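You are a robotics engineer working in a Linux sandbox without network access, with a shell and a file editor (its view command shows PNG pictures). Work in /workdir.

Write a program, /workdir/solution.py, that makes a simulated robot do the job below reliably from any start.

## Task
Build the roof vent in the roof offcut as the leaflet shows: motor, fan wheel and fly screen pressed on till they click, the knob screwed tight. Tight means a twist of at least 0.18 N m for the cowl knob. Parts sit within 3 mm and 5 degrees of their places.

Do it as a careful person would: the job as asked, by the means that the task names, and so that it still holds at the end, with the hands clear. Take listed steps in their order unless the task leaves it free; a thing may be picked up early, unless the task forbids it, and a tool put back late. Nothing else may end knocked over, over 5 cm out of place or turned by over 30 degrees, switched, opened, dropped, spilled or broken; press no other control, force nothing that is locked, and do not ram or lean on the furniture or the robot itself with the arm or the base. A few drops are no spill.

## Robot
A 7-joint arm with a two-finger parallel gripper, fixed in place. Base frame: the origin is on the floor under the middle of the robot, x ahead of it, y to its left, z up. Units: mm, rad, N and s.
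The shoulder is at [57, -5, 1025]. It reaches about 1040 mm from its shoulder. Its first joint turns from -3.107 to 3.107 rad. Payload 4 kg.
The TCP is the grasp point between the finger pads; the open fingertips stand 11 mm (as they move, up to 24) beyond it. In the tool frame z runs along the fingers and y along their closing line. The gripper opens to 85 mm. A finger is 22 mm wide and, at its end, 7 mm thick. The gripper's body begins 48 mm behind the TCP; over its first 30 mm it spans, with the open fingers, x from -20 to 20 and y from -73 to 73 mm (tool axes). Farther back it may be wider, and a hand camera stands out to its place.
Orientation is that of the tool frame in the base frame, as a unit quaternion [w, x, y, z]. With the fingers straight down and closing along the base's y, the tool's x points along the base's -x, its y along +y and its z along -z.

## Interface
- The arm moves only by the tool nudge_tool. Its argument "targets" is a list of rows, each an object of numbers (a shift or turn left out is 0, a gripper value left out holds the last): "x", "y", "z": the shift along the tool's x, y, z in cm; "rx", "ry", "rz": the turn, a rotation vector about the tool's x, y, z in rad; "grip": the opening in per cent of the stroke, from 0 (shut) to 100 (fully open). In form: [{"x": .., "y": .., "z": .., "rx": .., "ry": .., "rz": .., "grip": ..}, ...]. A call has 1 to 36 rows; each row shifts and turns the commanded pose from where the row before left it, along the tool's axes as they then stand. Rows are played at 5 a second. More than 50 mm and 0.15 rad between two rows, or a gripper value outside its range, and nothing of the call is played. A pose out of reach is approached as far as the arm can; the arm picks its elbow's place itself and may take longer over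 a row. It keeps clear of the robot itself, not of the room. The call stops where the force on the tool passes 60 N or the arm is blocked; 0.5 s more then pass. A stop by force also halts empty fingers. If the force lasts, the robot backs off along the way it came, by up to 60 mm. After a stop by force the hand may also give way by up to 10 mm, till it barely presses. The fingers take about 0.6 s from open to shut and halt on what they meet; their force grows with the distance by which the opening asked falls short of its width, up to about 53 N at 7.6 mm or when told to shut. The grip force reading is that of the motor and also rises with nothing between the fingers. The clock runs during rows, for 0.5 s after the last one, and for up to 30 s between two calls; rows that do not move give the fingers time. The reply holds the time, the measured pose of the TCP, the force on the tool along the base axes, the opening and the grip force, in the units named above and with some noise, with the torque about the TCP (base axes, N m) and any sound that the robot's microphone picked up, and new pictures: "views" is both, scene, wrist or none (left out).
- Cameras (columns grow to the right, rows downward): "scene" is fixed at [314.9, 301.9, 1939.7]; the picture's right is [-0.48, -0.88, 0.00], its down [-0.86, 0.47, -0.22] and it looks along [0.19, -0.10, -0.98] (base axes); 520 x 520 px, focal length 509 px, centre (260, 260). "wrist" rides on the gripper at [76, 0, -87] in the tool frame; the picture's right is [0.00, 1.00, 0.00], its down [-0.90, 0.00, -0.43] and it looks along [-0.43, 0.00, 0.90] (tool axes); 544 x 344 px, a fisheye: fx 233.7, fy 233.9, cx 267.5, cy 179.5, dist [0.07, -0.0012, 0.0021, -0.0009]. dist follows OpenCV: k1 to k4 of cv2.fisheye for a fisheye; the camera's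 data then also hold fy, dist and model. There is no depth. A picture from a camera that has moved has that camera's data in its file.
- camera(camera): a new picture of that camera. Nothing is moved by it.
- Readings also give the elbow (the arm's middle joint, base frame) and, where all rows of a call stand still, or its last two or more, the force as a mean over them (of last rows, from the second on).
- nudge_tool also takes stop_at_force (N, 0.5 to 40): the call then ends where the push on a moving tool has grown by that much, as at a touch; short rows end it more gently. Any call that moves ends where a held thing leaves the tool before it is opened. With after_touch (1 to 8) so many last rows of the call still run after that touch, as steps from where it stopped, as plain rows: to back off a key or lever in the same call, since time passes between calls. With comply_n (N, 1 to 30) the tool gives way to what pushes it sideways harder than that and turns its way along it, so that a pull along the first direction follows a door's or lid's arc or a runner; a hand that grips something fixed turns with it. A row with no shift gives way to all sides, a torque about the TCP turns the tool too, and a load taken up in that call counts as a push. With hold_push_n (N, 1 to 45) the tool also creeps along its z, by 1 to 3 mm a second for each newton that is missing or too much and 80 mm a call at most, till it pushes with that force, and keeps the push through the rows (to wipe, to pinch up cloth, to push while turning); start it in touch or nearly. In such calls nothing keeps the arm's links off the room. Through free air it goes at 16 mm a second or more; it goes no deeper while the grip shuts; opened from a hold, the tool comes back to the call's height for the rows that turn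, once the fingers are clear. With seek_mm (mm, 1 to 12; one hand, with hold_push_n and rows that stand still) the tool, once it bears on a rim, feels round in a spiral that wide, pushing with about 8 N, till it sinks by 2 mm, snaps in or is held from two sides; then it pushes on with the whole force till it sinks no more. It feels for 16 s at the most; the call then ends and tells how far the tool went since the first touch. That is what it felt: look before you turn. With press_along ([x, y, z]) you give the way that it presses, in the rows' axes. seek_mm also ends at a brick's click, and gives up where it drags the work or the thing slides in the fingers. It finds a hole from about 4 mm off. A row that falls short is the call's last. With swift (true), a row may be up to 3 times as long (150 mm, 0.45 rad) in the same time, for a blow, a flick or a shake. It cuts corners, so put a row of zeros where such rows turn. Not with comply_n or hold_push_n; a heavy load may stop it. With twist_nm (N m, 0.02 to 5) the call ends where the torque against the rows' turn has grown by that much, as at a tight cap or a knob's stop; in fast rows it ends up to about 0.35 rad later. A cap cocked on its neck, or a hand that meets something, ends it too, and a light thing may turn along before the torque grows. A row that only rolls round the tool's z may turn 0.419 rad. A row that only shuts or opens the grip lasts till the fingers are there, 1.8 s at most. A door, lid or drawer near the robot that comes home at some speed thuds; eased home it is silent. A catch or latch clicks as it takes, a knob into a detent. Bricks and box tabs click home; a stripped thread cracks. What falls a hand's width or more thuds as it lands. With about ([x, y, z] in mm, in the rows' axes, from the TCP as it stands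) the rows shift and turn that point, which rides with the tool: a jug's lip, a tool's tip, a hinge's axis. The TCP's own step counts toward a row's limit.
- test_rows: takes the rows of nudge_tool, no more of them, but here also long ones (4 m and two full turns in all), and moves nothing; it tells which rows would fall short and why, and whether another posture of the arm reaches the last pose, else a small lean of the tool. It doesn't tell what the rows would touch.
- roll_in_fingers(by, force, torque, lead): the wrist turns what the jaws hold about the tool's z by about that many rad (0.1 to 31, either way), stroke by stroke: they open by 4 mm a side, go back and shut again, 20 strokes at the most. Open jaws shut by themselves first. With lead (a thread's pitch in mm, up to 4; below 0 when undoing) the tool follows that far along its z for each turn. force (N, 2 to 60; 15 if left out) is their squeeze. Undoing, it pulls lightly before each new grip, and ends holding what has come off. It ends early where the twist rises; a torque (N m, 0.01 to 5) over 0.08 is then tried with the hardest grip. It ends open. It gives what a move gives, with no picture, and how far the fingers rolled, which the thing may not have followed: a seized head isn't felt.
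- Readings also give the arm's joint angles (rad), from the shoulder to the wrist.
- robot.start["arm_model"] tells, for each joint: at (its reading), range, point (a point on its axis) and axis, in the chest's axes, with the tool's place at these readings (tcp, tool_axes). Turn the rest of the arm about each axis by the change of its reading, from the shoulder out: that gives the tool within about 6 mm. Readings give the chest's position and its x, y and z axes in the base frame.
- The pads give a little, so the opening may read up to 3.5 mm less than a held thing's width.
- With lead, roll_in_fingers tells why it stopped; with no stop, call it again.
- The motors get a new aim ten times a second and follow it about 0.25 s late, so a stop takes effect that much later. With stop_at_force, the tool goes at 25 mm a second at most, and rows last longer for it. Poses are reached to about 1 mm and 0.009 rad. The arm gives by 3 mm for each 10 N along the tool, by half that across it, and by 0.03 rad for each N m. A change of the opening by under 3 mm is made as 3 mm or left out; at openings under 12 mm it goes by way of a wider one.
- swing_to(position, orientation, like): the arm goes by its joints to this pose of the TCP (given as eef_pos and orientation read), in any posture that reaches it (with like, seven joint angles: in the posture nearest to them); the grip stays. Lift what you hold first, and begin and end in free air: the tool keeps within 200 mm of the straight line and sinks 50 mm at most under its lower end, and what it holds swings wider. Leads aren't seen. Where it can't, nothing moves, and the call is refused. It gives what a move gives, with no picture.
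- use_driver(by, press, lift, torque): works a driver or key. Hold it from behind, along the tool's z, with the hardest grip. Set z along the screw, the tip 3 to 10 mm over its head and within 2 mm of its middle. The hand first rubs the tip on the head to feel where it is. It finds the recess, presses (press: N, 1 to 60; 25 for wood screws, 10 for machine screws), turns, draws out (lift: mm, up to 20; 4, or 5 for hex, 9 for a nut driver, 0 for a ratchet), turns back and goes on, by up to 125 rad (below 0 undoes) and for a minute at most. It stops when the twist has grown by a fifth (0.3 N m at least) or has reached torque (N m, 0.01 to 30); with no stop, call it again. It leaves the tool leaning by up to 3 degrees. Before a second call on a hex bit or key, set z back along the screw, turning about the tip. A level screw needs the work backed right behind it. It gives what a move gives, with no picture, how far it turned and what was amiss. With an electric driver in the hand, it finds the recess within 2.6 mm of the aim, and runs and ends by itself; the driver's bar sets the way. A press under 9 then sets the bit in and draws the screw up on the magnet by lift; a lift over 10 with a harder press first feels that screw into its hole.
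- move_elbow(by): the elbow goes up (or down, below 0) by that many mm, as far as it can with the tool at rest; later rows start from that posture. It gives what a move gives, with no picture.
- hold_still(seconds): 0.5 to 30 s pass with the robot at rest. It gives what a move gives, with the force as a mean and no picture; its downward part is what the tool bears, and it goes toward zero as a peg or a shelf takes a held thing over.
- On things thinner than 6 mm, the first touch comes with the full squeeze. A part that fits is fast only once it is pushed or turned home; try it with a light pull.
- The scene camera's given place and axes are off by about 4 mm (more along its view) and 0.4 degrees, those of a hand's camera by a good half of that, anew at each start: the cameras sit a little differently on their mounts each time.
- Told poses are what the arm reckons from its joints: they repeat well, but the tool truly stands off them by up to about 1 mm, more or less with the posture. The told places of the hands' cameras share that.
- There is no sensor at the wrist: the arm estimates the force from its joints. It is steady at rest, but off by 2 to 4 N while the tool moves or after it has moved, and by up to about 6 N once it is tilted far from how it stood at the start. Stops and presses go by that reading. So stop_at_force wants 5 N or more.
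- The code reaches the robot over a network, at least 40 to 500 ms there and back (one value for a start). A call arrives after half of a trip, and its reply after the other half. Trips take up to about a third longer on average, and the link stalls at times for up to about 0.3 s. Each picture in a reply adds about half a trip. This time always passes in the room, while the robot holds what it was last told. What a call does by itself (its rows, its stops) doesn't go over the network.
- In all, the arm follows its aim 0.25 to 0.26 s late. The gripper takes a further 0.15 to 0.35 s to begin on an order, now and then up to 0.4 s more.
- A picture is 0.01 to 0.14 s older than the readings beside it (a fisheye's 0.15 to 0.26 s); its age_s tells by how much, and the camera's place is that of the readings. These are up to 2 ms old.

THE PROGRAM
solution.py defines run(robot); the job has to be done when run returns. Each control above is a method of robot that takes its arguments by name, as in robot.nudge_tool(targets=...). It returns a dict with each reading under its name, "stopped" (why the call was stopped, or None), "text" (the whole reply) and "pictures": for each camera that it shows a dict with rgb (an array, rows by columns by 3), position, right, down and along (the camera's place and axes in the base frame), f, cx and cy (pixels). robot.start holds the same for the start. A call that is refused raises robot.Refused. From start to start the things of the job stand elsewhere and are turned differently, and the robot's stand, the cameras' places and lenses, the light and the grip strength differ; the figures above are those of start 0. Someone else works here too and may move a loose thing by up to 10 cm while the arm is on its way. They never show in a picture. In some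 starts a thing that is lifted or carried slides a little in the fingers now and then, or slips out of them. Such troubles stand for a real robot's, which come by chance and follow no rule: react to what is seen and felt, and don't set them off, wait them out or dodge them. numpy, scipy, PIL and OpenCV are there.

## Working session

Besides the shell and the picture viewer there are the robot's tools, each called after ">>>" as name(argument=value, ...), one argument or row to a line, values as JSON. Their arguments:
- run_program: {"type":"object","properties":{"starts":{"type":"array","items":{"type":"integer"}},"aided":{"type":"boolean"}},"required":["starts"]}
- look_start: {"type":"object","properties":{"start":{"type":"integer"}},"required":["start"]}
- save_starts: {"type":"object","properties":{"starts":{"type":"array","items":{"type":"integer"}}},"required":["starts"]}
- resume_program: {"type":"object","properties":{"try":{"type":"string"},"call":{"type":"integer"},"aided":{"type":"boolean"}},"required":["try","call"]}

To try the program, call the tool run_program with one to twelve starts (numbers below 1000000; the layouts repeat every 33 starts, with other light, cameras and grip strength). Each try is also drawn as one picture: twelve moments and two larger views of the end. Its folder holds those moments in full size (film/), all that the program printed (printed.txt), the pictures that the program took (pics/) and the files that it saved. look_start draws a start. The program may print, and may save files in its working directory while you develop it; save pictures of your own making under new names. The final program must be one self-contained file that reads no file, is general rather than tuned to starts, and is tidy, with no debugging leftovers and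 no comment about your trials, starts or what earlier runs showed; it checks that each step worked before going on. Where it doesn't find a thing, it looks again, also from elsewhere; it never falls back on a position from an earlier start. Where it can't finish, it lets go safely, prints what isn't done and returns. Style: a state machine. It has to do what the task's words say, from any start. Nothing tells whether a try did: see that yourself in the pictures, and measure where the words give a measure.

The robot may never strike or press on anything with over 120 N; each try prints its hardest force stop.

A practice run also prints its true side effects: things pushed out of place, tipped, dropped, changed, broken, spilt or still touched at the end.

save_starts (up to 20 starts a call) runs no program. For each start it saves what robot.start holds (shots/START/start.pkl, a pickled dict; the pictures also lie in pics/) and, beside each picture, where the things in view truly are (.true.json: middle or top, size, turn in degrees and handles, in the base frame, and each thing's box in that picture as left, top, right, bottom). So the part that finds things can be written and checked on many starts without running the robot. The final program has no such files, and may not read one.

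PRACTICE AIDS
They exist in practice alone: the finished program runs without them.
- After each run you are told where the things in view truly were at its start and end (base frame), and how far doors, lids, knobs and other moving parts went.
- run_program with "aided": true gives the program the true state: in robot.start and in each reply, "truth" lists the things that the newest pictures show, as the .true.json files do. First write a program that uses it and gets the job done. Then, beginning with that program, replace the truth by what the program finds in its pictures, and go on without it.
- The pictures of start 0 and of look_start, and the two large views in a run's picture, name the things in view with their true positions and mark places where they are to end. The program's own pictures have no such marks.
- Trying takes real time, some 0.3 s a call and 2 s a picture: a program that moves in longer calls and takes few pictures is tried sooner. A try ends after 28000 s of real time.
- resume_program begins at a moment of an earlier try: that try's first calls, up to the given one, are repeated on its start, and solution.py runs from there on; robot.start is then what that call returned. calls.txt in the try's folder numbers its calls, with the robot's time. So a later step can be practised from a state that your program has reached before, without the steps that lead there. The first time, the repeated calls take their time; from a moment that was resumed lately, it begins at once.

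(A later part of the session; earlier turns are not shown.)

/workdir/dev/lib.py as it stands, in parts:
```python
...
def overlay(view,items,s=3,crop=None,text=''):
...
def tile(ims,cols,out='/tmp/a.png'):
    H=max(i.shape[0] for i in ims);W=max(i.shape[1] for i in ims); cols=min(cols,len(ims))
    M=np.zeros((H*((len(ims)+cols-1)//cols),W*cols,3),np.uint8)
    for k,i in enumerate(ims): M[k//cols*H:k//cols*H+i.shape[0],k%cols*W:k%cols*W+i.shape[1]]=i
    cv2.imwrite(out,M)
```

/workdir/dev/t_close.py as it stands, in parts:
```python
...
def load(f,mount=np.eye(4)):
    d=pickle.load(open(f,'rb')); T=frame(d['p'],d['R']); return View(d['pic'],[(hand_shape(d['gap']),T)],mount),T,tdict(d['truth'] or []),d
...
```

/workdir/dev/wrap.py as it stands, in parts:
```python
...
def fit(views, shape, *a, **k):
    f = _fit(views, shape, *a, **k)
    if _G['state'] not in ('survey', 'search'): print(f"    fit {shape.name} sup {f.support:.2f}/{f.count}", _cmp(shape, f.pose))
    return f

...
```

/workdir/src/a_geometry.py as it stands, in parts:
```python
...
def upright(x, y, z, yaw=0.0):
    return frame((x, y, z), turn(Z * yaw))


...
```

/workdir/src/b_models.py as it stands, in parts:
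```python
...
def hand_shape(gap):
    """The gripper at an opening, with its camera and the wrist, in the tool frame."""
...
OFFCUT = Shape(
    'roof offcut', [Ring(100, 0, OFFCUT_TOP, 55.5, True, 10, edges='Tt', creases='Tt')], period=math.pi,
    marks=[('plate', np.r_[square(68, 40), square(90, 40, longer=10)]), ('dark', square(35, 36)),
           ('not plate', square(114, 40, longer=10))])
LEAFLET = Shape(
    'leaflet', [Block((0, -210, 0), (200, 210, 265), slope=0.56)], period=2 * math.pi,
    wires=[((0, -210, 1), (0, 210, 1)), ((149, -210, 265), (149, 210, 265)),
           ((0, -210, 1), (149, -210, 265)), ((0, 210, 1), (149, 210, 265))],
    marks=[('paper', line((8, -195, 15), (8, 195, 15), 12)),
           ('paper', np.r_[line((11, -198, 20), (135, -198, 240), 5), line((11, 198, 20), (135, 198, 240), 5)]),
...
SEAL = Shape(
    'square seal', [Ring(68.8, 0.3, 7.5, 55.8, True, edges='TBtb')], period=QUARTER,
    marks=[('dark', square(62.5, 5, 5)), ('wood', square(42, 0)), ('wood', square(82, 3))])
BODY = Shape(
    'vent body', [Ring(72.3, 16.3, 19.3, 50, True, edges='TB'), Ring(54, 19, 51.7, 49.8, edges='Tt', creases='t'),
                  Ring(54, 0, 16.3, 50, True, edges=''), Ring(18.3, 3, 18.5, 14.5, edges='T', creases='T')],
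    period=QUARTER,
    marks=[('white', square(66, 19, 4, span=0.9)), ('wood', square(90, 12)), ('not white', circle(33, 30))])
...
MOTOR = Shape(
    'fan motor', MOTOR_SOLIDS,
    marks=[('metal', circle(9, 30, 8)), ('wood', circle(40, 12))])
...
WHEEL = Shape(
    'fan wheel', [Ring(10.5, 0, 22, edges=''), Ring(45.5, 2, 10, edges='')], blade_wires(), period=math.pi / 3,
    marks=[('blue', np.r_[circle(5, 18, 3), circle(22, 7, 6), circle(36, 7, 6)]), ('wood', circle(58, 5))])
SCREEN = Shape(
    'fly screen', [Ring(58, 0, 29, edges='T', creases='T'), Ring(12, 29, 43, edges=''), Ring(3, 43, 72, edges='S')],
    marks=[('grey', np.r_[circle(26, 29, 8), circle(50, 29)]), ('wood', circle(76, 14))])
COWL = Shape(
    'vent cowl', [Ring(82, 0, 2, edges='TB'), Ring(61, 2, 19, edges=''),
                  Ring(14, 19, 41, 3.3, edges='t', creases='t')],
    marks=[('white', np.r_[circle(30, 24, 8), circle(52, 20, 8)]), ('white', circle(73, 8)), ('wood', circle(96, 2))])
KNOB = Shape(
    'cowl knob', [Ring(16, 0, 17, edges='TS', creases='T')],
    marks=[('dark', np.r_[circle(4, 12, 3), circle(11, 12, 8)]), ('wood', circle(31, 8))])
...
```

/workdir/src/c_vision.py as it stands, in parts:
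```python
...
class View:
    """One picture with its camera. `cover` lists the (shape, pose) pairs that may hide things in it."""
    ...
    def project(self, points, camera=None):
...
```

```bash
cd /workdir; sed -n '/== approach fan motor/,$p' runs/014_start0/printed.txt | cut -c1-230 | head -150; head -12 runs/014_start3/printed.txt | cut -c1-250
```

```text
== approach fan motor t125 call 72
      [73] t127 nudge 1 g50  p[664.1, 200.4, 991.8] F[-1.2, -0.7, -0.7] gap 49.7 q[0.2, 0.9, -0.6, 0.7, 0.5, 1.6, -0.2]  ['mean force: [-1.24, -0.61, -0.66]']
      [74] t130 nudge 13  p[497.2, 363.1, 955.7] F[-0.7, -1.1, -1.3] gap 49.9 q[0.4, 0.8, -0.7, 1.2, 0.5, 1.4, -0.3]  ['mean force: [-1.1, -0.66, -1.3]']
      [75] picture v023 wrist
    fit fan motor sup 0.89/57 c[497.9 352.6 863.5] yaw -106.6 tilt 90.0 | true [500.0, 353.0, 864.0] yaw -106.0 tilt 90 err [-2.1 -0.4 -0.5]
    plan pick [496. 346. 876.] lean 0.78 span 405 q[ 0.4  0.6  0.   2.  -1.6  0.6  2.4]
    plan put [495. 370. 877.] lean 0.79 span 676 q[1.  1.1 0.  0.8 0.6 1.7 0.9]
    cpu 1.1
== reach fan motor t130 call 75
      [76] t135 nudge 12  p[494.5, 346.5, 910.6] F[-1.2, 1.0, 0.8] gap 49.9 q[-0.3, 0.8, -1.1, 2.0, 0.6, 0.2, 0.3]  
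      [77] t140 move_  {'by': 73.18051975261847} p[495.7, 347.0, 911.0] F[-0.7, 0.6, 1.2] gap 49.9 q[0.1, 0.6, -0.4, 2.0, -1.3, 0.4, 2.1]  
      [78] picture v024 wrist
    fit fan motor sup 0.71/86 c[498.3 353.1 863.5] yaw -107.4 tilt 90.0 | true [500.0, 353.0, 864.0] yaw -106.0 tilt 90 err [-1.7  0.1 -0.5]
      [79] t141 nudge 2  p[496.2, 346.6, 907.5] F[-0.8, 0.8, 0.7] gap 49.9 q[0.1, 0.6, -0.4, 2.0, -1.3, 0.4, 2.1]  
      [80] t143 nudge 6 {'stop_at_force': 9} p[496.4, 346.2, 877.9] F[-0.7, 0.4, 0.5] gap 49.7 q[0.0, 0.7, -0.4, 2.0, -1.5, 0.3, 2.4]  
      [81] picture v025 wrist
    fit fan motor sup 0.72/85 c[498.5 353.1 863.5] yaw -105.2 tilt 90.0 | true [500.0, 353.0, 864.0] yaw -106.0 tilt 90 err [-1.5  0.1 -0.5]
    cpu 0.3
== grasp fan motor t143 call 81
      [82] t144 nudge 2  p[497.2, 346.9, 876.6] F[-0.7, 0.1, 0.7] gap 49.9 q[0.0, 0.7, -0.4, 2.0, -1.4, 0.4, 2.3]  
      [83] t146 nudge 1 g0  p[497.1, 346.9, 876.6] F[-0.6, 0.0, 0.6] gap 28.1 q[0.0, 0.7, -0.4, 2.0, -1.4, 0.4, 2.3]  ['mean force: [-0.59, 0.0, 0.71]']
      [84] t148 nudge 4  p[496.3, 346.7, 896.8] F[-1.0, -0.5, -0.2] gap 28.1 q[0.1, 0.6, -0.4, 2.0, -1.3, 0.4, 2.2]  
      [85] picture v026 wrist
    fit fan motor sup 0.83/71 c[497.5 352.7 883. ] yaw -105.9 tilt 91.0 | true [499.0, 353.0, 884.0] yaw -18.0 tilt 90 err [-1.5 -0.3 -1. ]
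    cpu 0.1
== carry fan motor t148 call 85
      [86] t152 nudge 18  p[495.1, 370.9, 896.1] F[-3.1, -0.9, -0.4] gap 28.1 q[1.2, 1.1, 0.5, 0.8, 0.2, 1.7, 1.1]  
      [87] picture v027 wrist
    fit fan motor sup 0.90/67 c[500.  358.3 890.2] yaw -68.0 tilt 1.4 | true [500.0, 359.0, 890.0] yaw 113.0 tilt 1 err [ 0.  -0.7  0.2]
      [88] t154 nudge 3  p[493.9, 371.4, 886.1] F[-2.1, -1.0, -1.2] gap 28.1 q[1.2, 1.2, 0.5, 0.8, 0.3, 1.7, 1.1]  
      [89] t156 nudge 9 {'stop_at_force': 6.0} p[494.7, 371.5, 876.7] F[-2.6, 0.0, -0.5] gap 28.1 q[1.2, 1.2, 0.5, 0.8, 0.3, 1.7, 1.1] stopped in row 9: the force on the tool changed by as much as was asked; the commanded pose now
      [90] t158 nudge 1 g50  p[494.6, 371.5, 876.7] F[-2.5, 0.0, -0.8] gap 50.4 q[1.2, 1.2, 0.5, 0.8, 0.3, 1.7, 1.1]  ['mean force: [-2.52, 0.01, -0.89]']
      [91] t159 nudge 4  p[494.4, 371.4, 916.9] F[-2.7, -0.3, -2.1] gap 50.4 q[1.2, 1.1, 0.5, 0.8, 0.3, 1.7, 1.1]  
    cpu 0.2
== approach fan motor t159 call 91
      [92] t160 nudge 1 g50  p[494.4, 371.4, 917.0] F[-2.7, -0.3, -2.1] gap 50.4 q[1.2, 1.1, 0.5, 0.8, 0.3, 1.7, 1.1]  ['mean force: [-2.71, -0.3, -2.08]']
      [93] t164 nudge 18  p[500.0, 358.4, 970.5] F[-1.2, -0.3, -0.4] gap 50.4 q[0.9, 0.7, 0.5, 1.2, -0.3, 1.4, 0.2]  ['mean force: [-1.0, -0.09, -0.75]']
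      [94] picture v028 wrist
    fit fan motor sup 0.84/86 c[498.9 359.6 870.5] yaw -67.5 tilt 0.0 | true [500.0, 359.0, 871.0] yaw 112.0 tilt 0 err [-1.1  0.6 -0.5]
    plan pick [499. 360. 889.] lean 0.00 span 593 q[ 0.7  0.7  0.   1.3 -0.   1.1 -0. ]
    plan put [663. 200. 927.] lean 0.00 span 670 q[ 0.3  0.9  0.   0.9 -0.   1.4 -0.1]
    cpu 0.2
== reach fan motor t164 call 94
      [95] t167 nudge 6  p[499.0, 359.9, 925.4] F[-1.2, -1.7, -1.5] gap 50.4 q[0.9, 0.7, 0.5, 1.2, -0.3, 1.3, 0.2]  
      [96] picture v029 wrist
    fit fan motor sup 0.85/85 c[498.6 359.4 870.5] yaw -67.5 tilt 0.0 | true [500.0, 359.0, 871.0] yaw 112.0 tilt 0 err [-1.4  0.4 -0.5]
      [97] t168 nudge 2  p[498.4, 358.7, 922.1] F[-0.9, -1.0, -1.3] gap 50.4 q[0.9, 0.7, 0.5, 1.2, -0.3, 1.2, 0.2]  
      [98] t170 nudge 7 {'stop_at_force': 9} p[498.7, 359.6, 890.4] F[-1.0, -0.5, -0.6] gap 50.4 q[0.9, 0.8, 0.5, 1.3, -0.4, 1.2, 0.2]  
      [99] picture v030 wrist
    fit fan motor sup 0.73/86 c[498.6 359.1 870.5] yaw -67.5 tilt 0.0 | true [500.0, 359.0, 871.0] yaw 112.0 tilt 0 err [-1.4  0.1 -0.5]
    cpu 0.3
== grasp fan motor t170 call 99
      [100] t172 nudge 2  p[498.7, 360.0, 888.5] F[-0.8, -0.4, -0.6] gap 50.4 q[0.9, 0.8, 0.5, 1.3, -0.4, 1.2, 0.2]  
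      [101] t173 nudge 2  p[498.5, 358.6, 888.1] F[-0.9, 0.3, -1.1] gap 50.4 q[0.9, 0.8, 0.5, 1.3, -0.4, 1.2, 0.2]  
      [102] t174 nudge 1 g0  p[498.7, 358.5, 889.3] F[-1.4, -0.7, 1.5] gap 27.6 q[0.9, 0.8, 0.5, 1.3, -0.4, 1.2, 0.2]  ['mean force: [-0.97, -0.28, -0.33]']
      [103] t176 nudge 4  p[498.6, 359.2, 908.8] F[-0.2, -1.0, -1.5] gap 27.6 q[0.9, 0.7, 0.5, 1.3, -0.4, 1.2, 0.2]  
      [104] picture v031 wrist
    fit fan motor sup 0.91/76 c[499.3 360.3 890.8] yaw -67.5 tilt 2.5 | true [500.0, 360.0, 890.0] yaw 111.0 tilt 0 err [-0.7  0.3  0.8]
    cpu 0.1
== carry fan motor t176 call 104
      [105] t180 nudge 13  p[661.6, 199.0, 982.0] F[-1.8, -0.1, -1.1] gap 27.6 q[0.5, 0.8, 0.6, 0.9, -0.4, 1.5, 0.2]  
    cpu 0.0
== align fan motor t180 call 105
      [106] picture v032 wrist
    fit fan motor sup 0.87/75 c[663.6 200.2 964.8] yaw -89.9 tilt 0.6 | true [664.0, 199.0, 964.0] yaw 89.0 tilt 3 err [-0.4  1.2  0.8]
    fit roof offcut sup 1.00/43 c[663.6 200.5 869.5] yaw 0.1 tilt 0.0 | true [665.0, 200.0, 870.0] yaw -90.0 tilt 0 err [-1.4  0.5 -0.5]
      [107] t182 nudge 6  p[661.3, 199.6, 944.3] F[-0.8, 0.3, -0.6] gap 27.6 q[0.6, 0.9, 0.6, 1.0, -0.4, 1.4, 0.2]  
      [108] picture v033 wrist
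    fit fan motor sup 0.69/74 c[663.9 200.2 927.8] yaw -89.9 tilt 0.2 | true [664.0, 199.0, 927.0] yaw 89.0 tilt 3 err [-0.1  1.2  0.8]
    fit fan motor sup 0.72/75 c[660.8 199.4 924.1] yaw -89.8 tilt 4.9 | true [664.0, 199.0, 927.0] yaw 89.0 tilt 3 err [-3.2  0.4 -2.9]
    fit roof offcut sup 1.00/36 c[663.7 200.4 869.5] yaw 0.1 tilt 0.0 | true [665.0, 200.0, 870.0] yaw -90.0 tilt 0 err [-1.3  0.4 -0.5]
      [109] t184 nudge 2  p[660.4, 199.6, 941.4] F[-0.5, -0.5, -1.0] gap 27.6 q[0.6, 0.9, 0.6, 1.0, -0.4, 1.4, 0.2]  
    cpu 0.6
== set_down fan motor t184 call 109
      [110] t186 nudge 12 {'stop_at_force': 6} p[661.0, 199.8, 928.0] F[-0.7, -0.7, 0.9] gap 27.6 q[0.6, 0.9, 0.6, 1.0, -0.4, 1.3, 0.2] stopped in row 10: the force on the tool changed by as much as was asked; the commanded pose n
      [111] t188 nudge 6 {'stop_at_force': 9} p[661.7, 199.6, 927.8] F[-0.8, -0.6, 1.3] gap 27.6 q[0.6, 0.9, 0.6, 1.0, -0.4, 1.3, 0.2] stopped in row 6: the force on the tool changed by as much as was asked; the commanded pose now
      [112] t190 nudge 1 g40  p[661.5, 199.5, 927.0] F[-1.0, -0.9, -0.2] gap 40.3 q[0.6, 0.9, 0.6, 1.0, -0.4, 1.3, 0.2]  ['mean force: [-0.68, -0.58, 1.19]']
      [113] t192 nudge 4  p[661.2, 199.6, 961.1] F[-1.0, -0.5, -0.7] gap 40.3 q[0.5, 0.8, 0.6, 0.9, -0.4, 1.4, 0.2]  
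    cpu 0.0
== press fan motor t192 call 113
      [114] t193 nudge 1 g13  p[661.1, 199.6, 960.9] F[-1.0, -0.6, -0.7] gap 13.3 q[0.5, 0.8, 0.6, 0.9, -0.4, 1.4, 0.2]  ['mean force: [-0.99, -0.52, -0.66]']
      [115] t194 nudge 5  p[671.1, 202.8, 949.6] F[-0.6, -0.1, 0.4] gap 13.3 q[0.5, 0.9, 0.6, 0.9, -0.4, 1.4, 0.2]  
      [116] t196 nudge 2  p[671.2, 202.3, 947.5] F[-0.5, 0.2, -0.6] gap 13.3 q[0.5, 0.9, 0.6, 0.9, -0.4, 1.4, 0.2]  
      [117] t198 nudge 7 {'stop_at_force': 6.0} p[670.6, 203.0, 942.4] F[-0.6, -0.8, 0.5] gap 13.3 q[0.5, 0.9, 0.6, 0.9, -0.4, 1.4, 0.2] stopped in row 7: the force on the tool changed by as much as was asked; the commanded pose n
      [118] t199 nudge 1  p[670.5, 202.7, 942.4] F[-0.2, 0.4, 2.3] gap 13.3 q[0.5, 0.9, 0.5, 0.9, -0.4, 1.4, 0.2]  
      [119] t200 nudge 1  p[670.9, 202.8, 942.3] F[-1.3, -0.6, 6.1] gap 13.3 q[0.5, 0.9, 0.5, 0.9, -0.4, 1.4, 0.2]  
      [120] t200 nudge 1  p[670.9, 203.0, 942.2] F[-1.6, -1.2, 9.9] gap 13.3 q[0.5, 0.9, 0.5, 0.9, -0.4, 1.4, 0.2]  
      [121] t201 nudge 1  p[670.8, 202.9, 942.2] F[-1.3, -0.7, 13.1] gap 13.3 q[0.5, 0.9, 0.5, 0.9, -0.4, 1.4, 0.2]  
      [122] t202 nudge 1  p[670.9, 202.9, 942.1] F[-1.7, -0.8, 16.8] gap 13.3 q[0.5, 0.9, 0.5, 0.9, -0.4, 1.4, 0.2]  
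      [123] t203 nudge 1  p[670.7, 203.0, 942.0] F[-1.0, -1.1, 20.7] gap 13.3 q[0.5, 0.9, 0.5, 0.9, -0.4, 1.4, 0.2]  
      [124] t204 nudge 1  p[670.8, 203.1, 942.0] F[-1.9, -1.3, 24.3] gap 13.3 q[0.5, 0.9, 0.5, 0.9, -0.4, 1.4, 0.2]  
      [125] t205 nudge 1  p[670.8, 203.0, 941.9] F[-2.4, -1.0, 27.7] gap 13.3 q[0.5, 0.9, 0.5, 0.9, -0.4, 1.4, 0.2]  
      [126] t206 nudge 1  p[670.6, 203.1, 940.9] F[-2.9, -2.1, 30.9] gap 13.5 q[0.5, 0.9, 0.5, 0.9, -0.4, 1.3, 0.2]  ['heard: snap']
      [127] t207 nudge 5  p[670.4, 202.5, 941.0] F[0.1, -0.1, -0.2] gap 13.3 q[0.5, 0.9, 0.5, 0.9, -0.4, 1.4, 0.2]  
      [128] t209 nudge 3  p[670.2, 202.2, 964.5] F[-1.0, -0.8, -0.3] gap 13.3 q[0.5, 0.9, 0.5, 0.9, -0.4, 1.4, 0.1]  
    cpu 0.0
== inspect fan motor t209 call 128
      [129] t210 nudge 1 g60  p[670.1, 202.3, 964.2] F[-1.0, -0.7, -0.3] gap 60.8 q[0.5, 0.9, 0.5, 0.9, -0.4, 1.4, 0.1]  ['mean force: [-1.02, -0.73, -0.27]']
      [130] t212 nudge 4  p[663.9, 201.0, 987.5] F[-1.7, -0.9, -0.5] gap 60.8 q[0.5, 0.9, 0.5, 0.7, -0.4, 1.6, 0.2]  ['mean force: [-1.56, -0.63, -0.32]']
      [131] picture v034 wrist
    fit fan motor sup 0.77/86 c[663.8 200.6 907.5] yaw -89.9 tilt 0.0 | true [665.0, 200.0, 908.0] yaw 90.0 tilt 0 err [-1.2  0.6 -0.5]
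    fit fan motor sup 0.81/86 c[663.9 201.3 908.3] yaw -89.9 tilt 4.3 | true [665.0, 200.0, 908.0] yaw 90.0 tilt 0 err [-1.1  1.3  0.3]
    fit roof offcut sup 1.00/46 c[663.7 200.7 869.5] yaw 0.1 tilt 0.0 | true [665.0, 200.0, 870.0] yaw -90.0 tilt 0 err [-1.3  0.7 -0.5]
fan motor: it is not in its place
    cpu 0.4
== approach fan motor t212 call 131
      [132] t213 nudge 1 g50  p[663.9, 201.1, 987.1] F[-1.7, -1.0, -0.5] gap 49.7 q[0.5, 0.9, 0.5, 0.7, -0.4, 1.6, 0.2]  ['mean force: [-1.69, -0.93, -0.5]']
      [133] t215 nudge 4  p[662.9, 202.6, 1008.4] F[-0.9, -0.7, -1.1] gap 49.7 q[0.5, 0.9, 0.5, 0.6, -0.4, 1.7, 0.1]  ['mean force: [-0.99, -0.9, -1.02]']
      [134] picture v035 wrist
    fit fan motor sup 0.79/86 c[663.7 201.3 908.3] yaw -89.9 tilt 4.3 | true [665.0, 200.0, 908.0] yaw 90.0 tilt 0 err [-1.3  1.3  0.3]
    plan pick [664. 200. 927.] lean 0.07 span 669 q[ 0.3  0.9  0.   0.9 -0.1  1.4 -0. ]
    plan put [663. 201. 927.] lean 0.00 span 670 q[ 0.3  0.9  0.   0.9 -0.   1.4 -0.1]
    cpu 0.3
== reach fan motor t215 call 134
      [135] t217 nudge 6  p[663.9, 200.2, 963.7] F[-0.4, -1.7, 0.7] gap 49.7 q[0.5, 0.9, 0.5, 0.8, -0.5, 1.5, 0.2]  
      [136] picture v036 wrist
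    fit fan motor sup 0.76/85 c[663.6 201.1 908.3] yaw -89.9 tilt 4.3 | true [665.0, 200.0, 908.0] yaw 90.0 tilt 0 err [-1.4  1.1  0.3]
      [137] t219 nudge 2  p[664.8, 199.7, 960.5] F[-1.0, -0.2, -0.1] gap 49.7 q[0.5, 0.9, 0.5, 0.8, -0.5, 1.5, 0.2]  
      [138] t221 nudge 7 {'stop_at_force': 9} p[663.6, 199.5, 927.3] F[-1.1, -0.6, -1.6] gap 49.7 q[0.5, 0.9, 0.5, 0.9, -0.5, 1.5, 0.2]  
      [139] picture v037 wrist
    fit fan motor sup 0.73/85 c[663.5 201.3 908.3] yaw -89.9 tilt 4.3 | true [665.0, 200.0, 908.0] yaw 90.0 tilt 0 err [-1.5  1.3  0.3]
    cpu 0.3
== grasp fan motor t221 call 139
      [140] t222 nudge 2  p[664.0, 200.6, 927.4] F[-1.1, 0.1, -0.2] gap 49.7 q[0.5, 0.9, 0.5, 0.9, -0.5, 1.4, 0.2]  
      [141] t223 nudge 2  p[664.2, 199.7, 925.8] F[-1.0, 0.2, -0.4] gap 49.7 q[0.5, 0.9, 0.5, 0.9, -0.5, 1.4, 0.2]  
      [142] t225 nudge 1 g0  p[664.3, 199.4, 926.1] F[-0.8, 0.5, -0.5] gap 28.1 q[0.5, 0.9, 0.5, 0.9, -0.5, 1.4, 0.2]  ['mean force: [-0.86, 0.25, -0.46]']
      [143] t227 nudge 4  p[664.4, 199.4, 946.6] F[0.4, -0.1, -0.3] gap 4.7 q[0.5, 0.9, 0.5, 0.8, -0.5, 1.5, 0.2] stopped in row 4: the held thing left the tool; the commanded pose is now the measured one ['stopped in row 4: the h
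fan motor: it slipped out of the fingers
== slipped fan motor t227 call 143
    cpu 0.0
== put_aside fan motor t227 call 143
      [144] t229 nudge 5  p[664.7, 198.4, 946.0] F[-4.6, 1.4, 12.2] gap 4.7 q[0.5, 0.9, 0.5, 0.9, -0.4, 1.5, 0.2]  
      [145] t230 nudge 14 {'stop_at_force': 6} p[664.6, 198.3, 946.1] F[-0.2, 1.5, 0.4] gap 4.7 q[0.5, 0.9, 0.5, 0.9, -0.4, 1.5, 0.2] stopped in row 3: the force on the tool changed by as much as was asked; the commanded pose now 
      [146] t232 nudge 1 g50  p[664.4, 197.2, 946.0] F[-0.8, 0.5, -1.2] gap 50.4 q[0.5, 0.9, 0.5, 0.8, -0.4, 1.5, 0.2]  ['mean force: [-0.88, 0.67, -0.8]']
      [147] t233 nudge 5  p[664.8, 196.4, 1005.9] F[-0.2, 0.2, -0.1] gap 50.4 q[0.4, 0.9, 0.5, 0.7, -0.4, 1.7, 0.1]  
    cpu 0.0
== approach fan motor t233 call 147
      [148] t234 nudge 1 g50  p[664.8, 196.5, 1005.5] F[-0.3, 0.2, -0.1] gap 50.4 q[0.4, 0.9, 0.5, 0.7, -0.4, 1.7, 0.1]  ['mean force: [-0.34, 0.19, -0.16]']
      [149] t236 nudge 5  p[663.5, 201.3, 970.0] F[-1.1, -0.1, -0.1] gap 50.4 q[0.5, 0.9, 0.5, 0.7, -0.4, 1.6, 0.2]  
      [150] picture v038 wrist
    fit fan motor sup 0.32/87 c[647.4 190.3 870.5] yaw -89.9 tilt 0.0 | true [665.0, 199.0, 908.0] yaw 91.0 tilt 0 err [-17.6  -8.7 -37.5]
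    fit fan motor sup 0.36/88 c[436.1 500.1 870.5] yaw 0.0 tilt 0.0 | true [665.0, 199.0, 908.0] yaw 91.0 tilt 0 err [-228.9  301.1  -37.5]
    fit fan motor sup 0.43/72 c[434.  432.1 870.5] yaw 0.0 tilt 0.0 | true [665.0, 199.0, 908.0] yaw 91.0 tilt 0 err [-231.   233.1  -37.5]
    fit fan motor sup 0.24/79 c[434.6 539.8 870.5] yaw 0.0 tilt 0.0 | true [665.0, 199.0, 908.0] yaw 91.0 tilt 0 err [-230.4  340.8  -37.5]
    fit fan motor sup 0.30/53 c[429.  487.1 863.5] yaw 117.5 tilt 90.0 | true [665.0, 199.0, 908.0] yaw 91.0 tilt 0 err [-236.   288.1  -44.5]
    fit fan motor sup 0.39/64 c[432.1 441.1 863.5] yaw -11.6 tilt 90.0 | true [665.0, 199.0, 908.0] yaw 91.0 tilt 0 err [-232.9  242.1  -44.5]
fan motor: it is not where it was
    cpu 2.1
== search fan motor t236 call 150
      [151] t240 nudge 1 g85  p[663.5, 201.1, 970.5] F[0.1, 0.4, 0.3] gap 85.3 q[0.5, 0.9, 0.5, 0.8, -0.4, 1.6, 0.2]  ['mean force: [-0.15, 0.2, 0.09]']
== survey  t0 call 0
      [1] t1 nudge 1 g85  p[245.1, 285.4, 1143.7] F[0.0, 0.0, 0.0] gap 85.1 q[1.0, 0.1, -0.0, 1.5, 0.0, 1.6, 2.2]  ['mean force: [0.05, -0.02, -0.04]']
      [2] t3 nudge 4  p[245.6, 285.0, 1224.9] F[0.3, 0.6, 0.8] gap 85.1 q[1.0, 0.1, -0.0, 1.2, 0.0, 1.9, 2.2]  
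      REFUSED swing_to it found no way there; nothing moved
setting up: it found no way there; nothing moved
== recover  t3 call 3
      [4] t5 nudge 4  p[245.3, 285.3, 1265.1] F[1.3, 0.5, -0.1] gap 85.1 q[1.0, 0.1, -0.0, 1.0, 0.0, 2.0, 2.1]  
    cpu 0.0
== survey  t5 call 4
      [5] t6 nudge 1 g85  p[245.2, 285.1, 1265.1] F[1.3, 0.6, -0.2] gap 85.1 q[1.0, 0.1, -0.0, 1.0, 0.0, 2.0, 2.1]  ['mean force: [1.3, 0.54, -0.17]']
      [6] t8 nudge 3  p[245.3, 285.4, 1224.7] F[1.2, 1.2, -0.1] gap 85.1 q[1.0, 0.1, -0.0, 1.2, 0.0, 1.9, 2.1]  
      REFUSED swing_to it found no way there; nothing moved
```

View /workdir/runs/014_start0/film.png

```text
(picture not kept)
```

```bash
cd /workdir; sed -n '/== search fan motor/,$p' runs/014_start0/printed.txt | grep -v '    fit\|thing [rlvsc]\|thing f[al][ny] [ws]' | cut -c1-250 | head -60; python3 - <<'E'
import pickle,numpy as np
for s in range(0,53,1):
    d=pickle.load(open(f'shots/{s}/start.pkl','rb'))
    if s<36: print(s,d['eef_pos'],np.round(d['joint angles'],2).tolist(),d['orientation'])
print(d['arm_model'].get('range'))
E
```

```text
== search fan motor t236 call 150
      [151] t240 nudge 1 g85  p[663.5, 201.1, 970.5] F[0.1, 0.4, 0.3] gap 85.3 q[0.5, 0.9, 0.5, 0.8, -0.4, 1.6, 0.2]  ['mean force: [-0.15, 0.2, 0.09]']
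      [152] t245 nudge 22  p[265.4, 271.5, 1216.3] F[-1.5, 0.7, -0.9] gap 85.3 q[1.1, -0.3, 0.1, 1.7, 0.1, 1.2, -0.1]  ['mean force: [-1.6, 0.64, -0.69]']
      [153] picture v039 wrist
      [154] picture v040 scene
      [155] t252 nudge 13  p[391.2, 76.7, 1214.8] F[-2.7, -0.5, 1.2] gap 85.3 q[0.8, -0.4, 0.3, 1.7, 0.3, 1.2, -0.3]  ['mean force: [-2.62, -0.81, 1.26]']
      [156] picture v041 wrist
      [157] picture v042 scene
      [158] t264 nudge 21  p[50.2, 331.8, 1214.3] F[-1.1, 0.7, -0.1] gap 85.3 q[2.6, -0.5, 0.5, 1.7, 0.5, 1.3, -0.6]  ["out of reach, approached as far as the arm can: row 19 (row 19: the arm would meet the robot's body; short by 12.0 mm and 0.035 ra
      [159] picture v043 wrist
      [160] picture v044 scene
    thing fan motor c[ 980.4 -471.6  870.5] yaw 0.0 tilt 0.0 | true [665.0, 199.0, 908.0] yaw 91.0 tilt 0 err [ 315.4 -670.6  -37.5]
    cpu 14.2
== approach fan motor t264 call 160
      [161] t272 nudge 1 g50  p[50.7, 331.5, 1214.2] F[-1.1, 0.6, -0.2] gap 50.4 q[2.6, -0.5, 0.5, 1.7, 0.5, 1.3, -0.6]  ['mean force: [-1.03, 0.65, -0.24]']
      [162] t280 nudge 36  p[559.6, -111.3, 969.2] F[-2.0, 0.7, -0.3] gap 50.4 q[2.1, -1.2, 1.2, 1.6, 1.3, 1.6, -0.2]  
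      [163] t283 nudge 25  p[740.3, -267.8, 968.7] F[-1.1, 0.8, -0.7] gap 50.4 q[2.7, -1.2, 1.6, 0.0, 1.5, 1.8, 0.4]  ['out of reach, approached as far as the arm can: row 11 (row 11: joint 4 at its end (1 is at the shoulder); short by 25.0 mm and 0.
fan motor: the arm fell short
== recover fan motor t283 call 163
      [164] t284 nudge 1 g50  p[740.4, -268.2, 968.6] F[-1.1, 0.7, -0.8] gap 50.4 q[2.7, -1.2, 1.6, 0.0, 1.5, 1.8, 0.4]  ['mean force: [-1.12, 0.77, -0.74]']
      [165] t286 nudge 4  p[740.0, -268.7, 1009.2] F[-1.3, 0.6, -1.2] gap 50.4 q[2.7, -1.2, 1.7, 0.1, 1.4, 1.8, 0.4]  
    cpu 0.0
== approach fan motor t286 call 165
      [166] t286 nudge 1 g50  p[740.1, -268.6, 1008.8] F[-1.3, 0.7, -1.0] gap 50.4 q[2.7, -1.2, 1.7, 0.1, 1.4, 1.8, 0.4]  ['mean force: [-1.31, 0.69, -1.15]']
      [167] t288 nudge 16  p[741.6, -269.6, 1008.4] F[-1.8, 0.3, -0.6] gap 50.4 q[2.7, -1.2, 1.7, 0.0, 1.4, 1.8, 0.4]  ['out of reach, approached as far as the arm can: row 2 (row 2: joint 4 at its end (1 is at the shoulder); short by 22.0 mm and 0.0
fan motor: the arm fell short
== recover fan motor t288 call 167
      [168] t288 nudge 1 g50  p[741.4, -269.6, 1008.4] F[-1.8, 0.0, -0.4] gap 50.4 q[2.7, -1.2, 1.7, 0.0, 1.4, 1.8, 0.4]  ['mean force: [-1.84, 0.06, -0.46]']
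      [169] t290 nudge 4  p[741.0, -269.3, 1048.1] F[-1.1, -0.1, -0.2] gap 50.4 q[2.6, -1.1, 1.7, 0.2, 1.3, 1.7, 0.3]  
    cpu 0.0
== approach fan motor t290 call 169
      [170] t291 nudge 1 g50  p[740.9, -269.5, 1048.2] F[-1.0, 0.0, -0.1] gap 50.4 q[2.6, -1.1, 1.7, 0.2, 1.3, 1.7, 0.3]  ['mean force: [-1.03, -0.02, -0.13]']
      [171] t292 nudge 17  p[742.6, -271.3, 1048.4] F[-1.0, -0.1, 0.3] gap 50.4 q[2.7, -1.1, 1.7, 0.0, 1.3, 1.8, 0.4]  ['out of reach, approached as far as the arm can: row 2 (row 2: joint 4 at its end (1 is at the shoulder); short by 22.0 mm and 0.0
fan motor: the arm fell short
== recover fan motor t292 call 171
      [172] t293 nudge 1 g50  p[742.8, -271.1, 1048.1] F[-1.2, -0.3, 0.1] gap 50.4 q[2.7, -1.1, 1.7, 0.0, 1.3, 1.8, 0.4]  ['mean force: [-1.22, -0.24, 0.18]']
      [173] t294 nudge 4  p[742.9, -271.5, 1088.0] F[-1.8, -1.2, -0.6] gap 50.4 q[2.6, -1.1, 1.8, 0.2, 1.2, 1.7, 0.3]  
    cpu 0.0
== approach fan motor t294 call 173
      [174] t295 nudge 1 g50  p[742.9, -271.4, 1087.9] F[-1.8, -1.2, -0.5] gap 50.4 q[2.6, -1.1, 1.8, 0.2, 1.2, 1.7, 0.3]  ['mean force: [-1.81, -1.14, -0.55]']
      [175] t296 nudge 17  p[745.0, -274.1, 1087.8] F[-2.3, 0.1, 0.2] gap 50.4 q[2.7, -1.1, 1.8, 0.0, 1.2, 1.7, 0.4]  ['out of reach, approached as far as the arm can: row 2 (row 2: joint 4 at its end (1 is at the shoulder); short by 19.0 mm and 0.03
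fan motor: the arm fell short
== recover fan motor t296 call 175
      [176] t297 nudge 1 g50  p[745.0, -274.0, 1087.9] F[-2.2, 0.1, 0.1] gap 50.4 q[2.7, -1.1, 1.8, 0.0, 1.2, 1.7, 0.4]  ['mean force: [-2.23, 0.14, 0.2]']
      [177] t299 nudge 4  p[744.8, -273.4, 1128.1] F[-1.8, 0.6, -0.2] gap 50.4 q[2.6, -1.0, 1.9, 0.1, 1.2, 1.7, 0.4]  
    cpu 0.0
== approach fan motor t299 call 177
      [178] t300 nudge 1 g50  p[744.9, -273.4, 1127.7] F[-1.6, 0.7, -0.2] gap 50.4 q[2.6, -1.0, 1.9, 0.1, 1.2, 1.7, 0.4]  ['mean force: [-1.69, 0.6, -0.2]']
      [179] t301 nudge 17  p[746.2, -275.6, 1126.8] F[-0.9, 0.0, -1.2] gap 50.4 q[2.7, -1.0, 1.9, 0.0, 1.1, 1.7, 0.4]  ['out of reach, approached as far as the arm can: row 2 (row 2: joint 4 at its end (1 is at the shoulder); short by 20.0 mm and 0.0
fan motor: the arm fell short
== recover fan motor t301 call 179
      [180] t302 nudge 1 g50  p[746.2, -275.2, 1127.1] F[-0.9, -0.1, -1.2] gap 50.4 q[2.7, -1.0, 1.9, 0.0, 1.1, 1.7, 0.4]  ['mean force: [-0.89, -0.06, -1.19]']
      [181] t303 nudge 4  p[746.5, -274.9, 1167.6] F[-1.8, 0.9, -0.5] gap 50.4 q[2.6, -0.9, 1.9, 0.2, 1.1, 1.6, 0.3]  
    cpu 0.0
== approach fan motor t303 call 181
      [182] t304 nudge 1 g50  p[746.7, -274.8, 1167.3] F[-1.7, 1.1, -0.7] gap 50.4 q[2.6, -0.9, 1.9, 0.2, 1.1, 1.6, 0.3]  ['mean force: [-1.71, 1.05, -0.61]']
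      [183] t305 nudge 18  p[748.9, -277.3, 1166.5] F[-2.4, -0.5, -0.1] gap 50.4 q[2.7, -1.0, 2.0, 0.1, 1.0, 1.7, 0.4]  ['out of reach, approached as far as the arm can: row 2 (row 2: joint 4 at its end (1 is at the shoulder); short by 17.0 mm and 0.
fan motor: the arm fell short
== recover fan motor t305 call 183
      [184] t306 nudge 1 g50  p[749.0, -277.1, 1166.2] F[-2.4, -0.6, -0.1] gap 50.4 q[2.7, -1.0, 2.0, 0.1, 1.0, 1.7, 0.4]  ['mean force: [-2.36, -0.58, -0.15]']
0 [373.8, -241.4, 1181.9] [-0.49, 0.21, 0.23, 1.19, -0.05, 1.75, -2.43] [-0.001, -0.001, 1.0, 0.001]
1 [374.3, 266.6, 1102.0] [0.57, 0.24, -0.18, 1.4, 0.04, 1.5, 2.4] [0.001, -0.001, 1.0, -0.001]
2 [368.3, 77.6, 1142.5] [2.05, -0.41, 1.28, 1.57, 0.39, 1.68, 2.4] [-0.001, 0.0, 1.0, 0.0]
3 [245.0, 285.3, 1143.7] [0.99, 0.06, -0.0, 1.48, 0.0, 1.6, 2.15] [0.0, 0.0, 1.0, 0.0]
4 [371.3, 62.0, 1149.2] [2.04, -0.45, 1.25, 1.55, 0.43, 1.73, 2.39] [0.001, 0.0, 1.0, 0.0]
5 [246.4, 284.0, 1183.2] [1.07, 0.07, 0.09, 1.35, -0.01, 1.72, 2.16] [0.0, 0.0, 1.0, 0.0]
6 [371.8, 59.5, 1197.8] [2.1, -0.45, 1.24, 1.38, 0.45, 1.89, 2.39] [0.0, 0.0, 1.0, 0.0]
7 [400.6, -226.4, 1116.7] [-0.18, 0.24, 0.55, 1.39, -0.12, 1.55, -2.42] [0.0, 0.0, 1.0, -0.001]
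8 [337.9, 165.1, 1124.3] [0.32, 0.03, -0.22, 1.58, 0.01, 1.53, 2.6] [0.0, 0.0, 1.0, 0.0]
9 [372.7, 53.6, 1196.4] [2.03, -0.39, 1.28, 1.38, 0.39, 1.85, 2.49] [0.001, 0.0, 1.0, 0.0]
10 [258.7, 273.3, 1161.8] [0.94, 0.06, -0.0, 1.43, 0.0, 1.65, 2.2] [0.002, 0.0, 1.0, 0.0]
11 [443.4, 121.9, 1103.7] [-0.42, 0.38, -1.08, 1.41, 0.33, 1.55, 2.51] [0.002, -0.002, 1.0, -0.001]
12 [417.6, 78.8, 1153.3] [-0.72, 0.4, -1.43, 1.35, 0.4, 1.72, 2.5] [0.0, 0.0, 1.0, 0.0]
13 [251.8, 279.6, 1129.4] [0.95, 0.06, -0.02, 1.53, 0.0, 1.55, 2.17] [0.0, 0.001, 1.0, 0.001]
14 [459.3, 7.4, 1101.1] [-0.76, 0.41, -1.18, 1.42, 0.38, 1.56, 2.74] [0.0, 0.001, 1.0, 0.0]
15 [364.5, -95.8, 1185.1] [-0.03, 0.01, 0.29, 1.4, -0.0, 1.73, -2.83] [0.0, 0.0, 1.0, 0.0]
16 [294.8, -233.8, 1185.7] [-0.35, 0.04, 0.47, 1.37, -0.02, 1.73, -2.33] [0.0, 0.0, 1.0, 0.0]
17 [365.5, 89.6, 1205.3] [0.25, 0.03, -0.04, 1.32, 0.0, 1.79, 2.86] [0.0, 0.001, 1.0, 0.0]
18 [400.0, -230.0, 1103.6] [-0.25, 0.24, 0.46, 1.42, -0.1, 1.51, -2.44] [0.0, 0.0, 1.0, 0.0]
19 [370.0, 65.4, 1194.8] [1.94, -0.25, 1.38, 1.39, 0.25, 1.79, 2.64] [0.0, 0.0, 1.0, -0.001]
20 [355.0, -125.1, 1166.1] [-0.3, 0.02, 0.11, 1.46, -0.0, 1.67, -2.73] [0.0, 0.0, 1.0, 0.0]
21 [248.1, 282.5, 1158.0] [0.98, 0.06, -0.0, 1.44, 0.0, 1.64, 2.16] [0.0, -0.001, 1.0, 0.0]
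22 [259.7, 272.6, 1197.7] [1.02, 0.07, 0.09, 1.3, -0.0, 1.77, 2.22] [0.001, 0.0, 1.0, 0.0]
23 [398.7, -193.5, 1127.8] [-0.14, 0.18, 0.48, 1.41, -0.08, 1.57, -2.53] [0.0, 0.0, 1.0, 0.0]
24 [425.6, -72.1, 1152.2] [0.48, 0.16, 0.83, 1.39, -0.12, 1.64, -2.8] [0.0, 0.0, 1.0, 0.0]
25 [197.9, 319.1, 1142.9] [1.14, 0.08, -0.02, 1.46, 0.0, 1.6, 1.98] [-0.001, 0.0, 1.0, 0.0]
26 [433.3, 155.6, 1122.7] [-0.15, 0.3, -0.77, 1.35, 0.2, 1.58, 2.55] [0.0, 0.0, 1.0, 0.0]
27 [275.0, 256.2, 1186.4] [0.91, 0.06, 0.04, 1.35, -0.0, 1.73, 2.28] [0.0, -0.001, 1.0, 0.0]
28 [375.7, 20.4, 1190.8] [1.89, -0.38, 1.28, 1.41, 0.38, 1.83, 2.61] [0.0, -0.001, 1.0, 0.0]
29 [439.6, -128.5, 1079.9] [0.15, 0.23, 0.62, 1.52, -0.14, 1.43, -2.66] [0.001, 0.0, 1.0, 0.0]
30 [376.6, 2.8, 1176.7] [1.89, -0.46, 1.23, 1.46, 0.44, 1.82, 2.56] [0.0, 0.001, 1.0, 0.001]
31 [220.2, 305.3, 1141.5] [1.05, 0.07, -0.03, 1.48, 0.0, 1.59, 2.05] [0.0, 0.0, 1.0, 0.0]
32 [295.6, 234.0, 1199.8] [0.79, 0.06, 0.01, 1.31, -0.0, 1.78, 2.37] [0.0, -0.001, 1.0, 0.001]
33 [373.3, -50.4, 1153.2] [1.83, -0.61, 1.13, 1.53, 0.57, 1.85, 2.53] [-0.001, 0.003, 1.0, 0.0]
34 [368.8, -73.6, 1204.3] [0.08, 0.02, 0.32, 1.34, -0.0, 1.79, -2.89] [0.0, 0.0, 1.0, 0.0]
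35 [439.4, 57.4, 1137.7] [2.31, -0.57, 1.46, 1.41, 0.58, 1.77, 2.4] [-0.001, 0.0, 1.0, 0.0]
[[-3.05433, 3.05433], [-2.19911, 2.19911], [-3.05433, 3.05433], [0.03491, 2.53073], [-3.05433, 3.05433], [-2.04204, 2.04204], [-3.05433, 3.05433]]
```

```bash
cd /workdir; cat >> dev/lib.py <<'E'
SHAPES={s.name:s for s in (SEAL,BODY,MOTOR,WHEEL,SCREEN,COWL,KNOB,OFFCUT,LEAFLET)}
def load(path):
    d=pickle.load(open(path,'rb')); p=d['pic']; p['rgb']=cv2.imdecode(p['png'],1)
    d['view']=View(p,[(hand_shape(round(d['gap'])),d['pose'])],d['mount']) if p.get('model')=='fisheye' else View(p)
    return d
def crop_at(view,pt,half):
    u,v=view.project(np.asarray(pt,float)); u=np.clip(u,half,view.width-half); v=np.clip(v,half,view.height-half); return (int(u-half),int(v-half),int(u+half),int(v+half))
E
cat > dev/t1.py <<'E'
exec(open('/workdir/dev/lib.py').read())
ims=[]
for n in (27,28,29,30,31,33,34,37):
    d=load(f'runs/014_start0/v{n:03d}.pkl'); v=d['view']; c=np.array(d['truth']['fan motor']['centre'])+(-1.3,0.5,-0.4)
    pose=upright(*(c-Z*21)); f=fit([v],MOTOR,pose,(2,2,0.3,0,0,0))
    cr=crop_at(v,c,45)
    ims+= [overlay(v,[],4,cr,f'{n}'),overlay(v,[(MOTOR,f.pose)],4,cr,f'{f.support:.2f} {(f.pose[:3,3]-pose[:3,3]).round(1)}')]
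tile(ims,4)
E
python3 dev/t1.py
```

```text
(no output)
```

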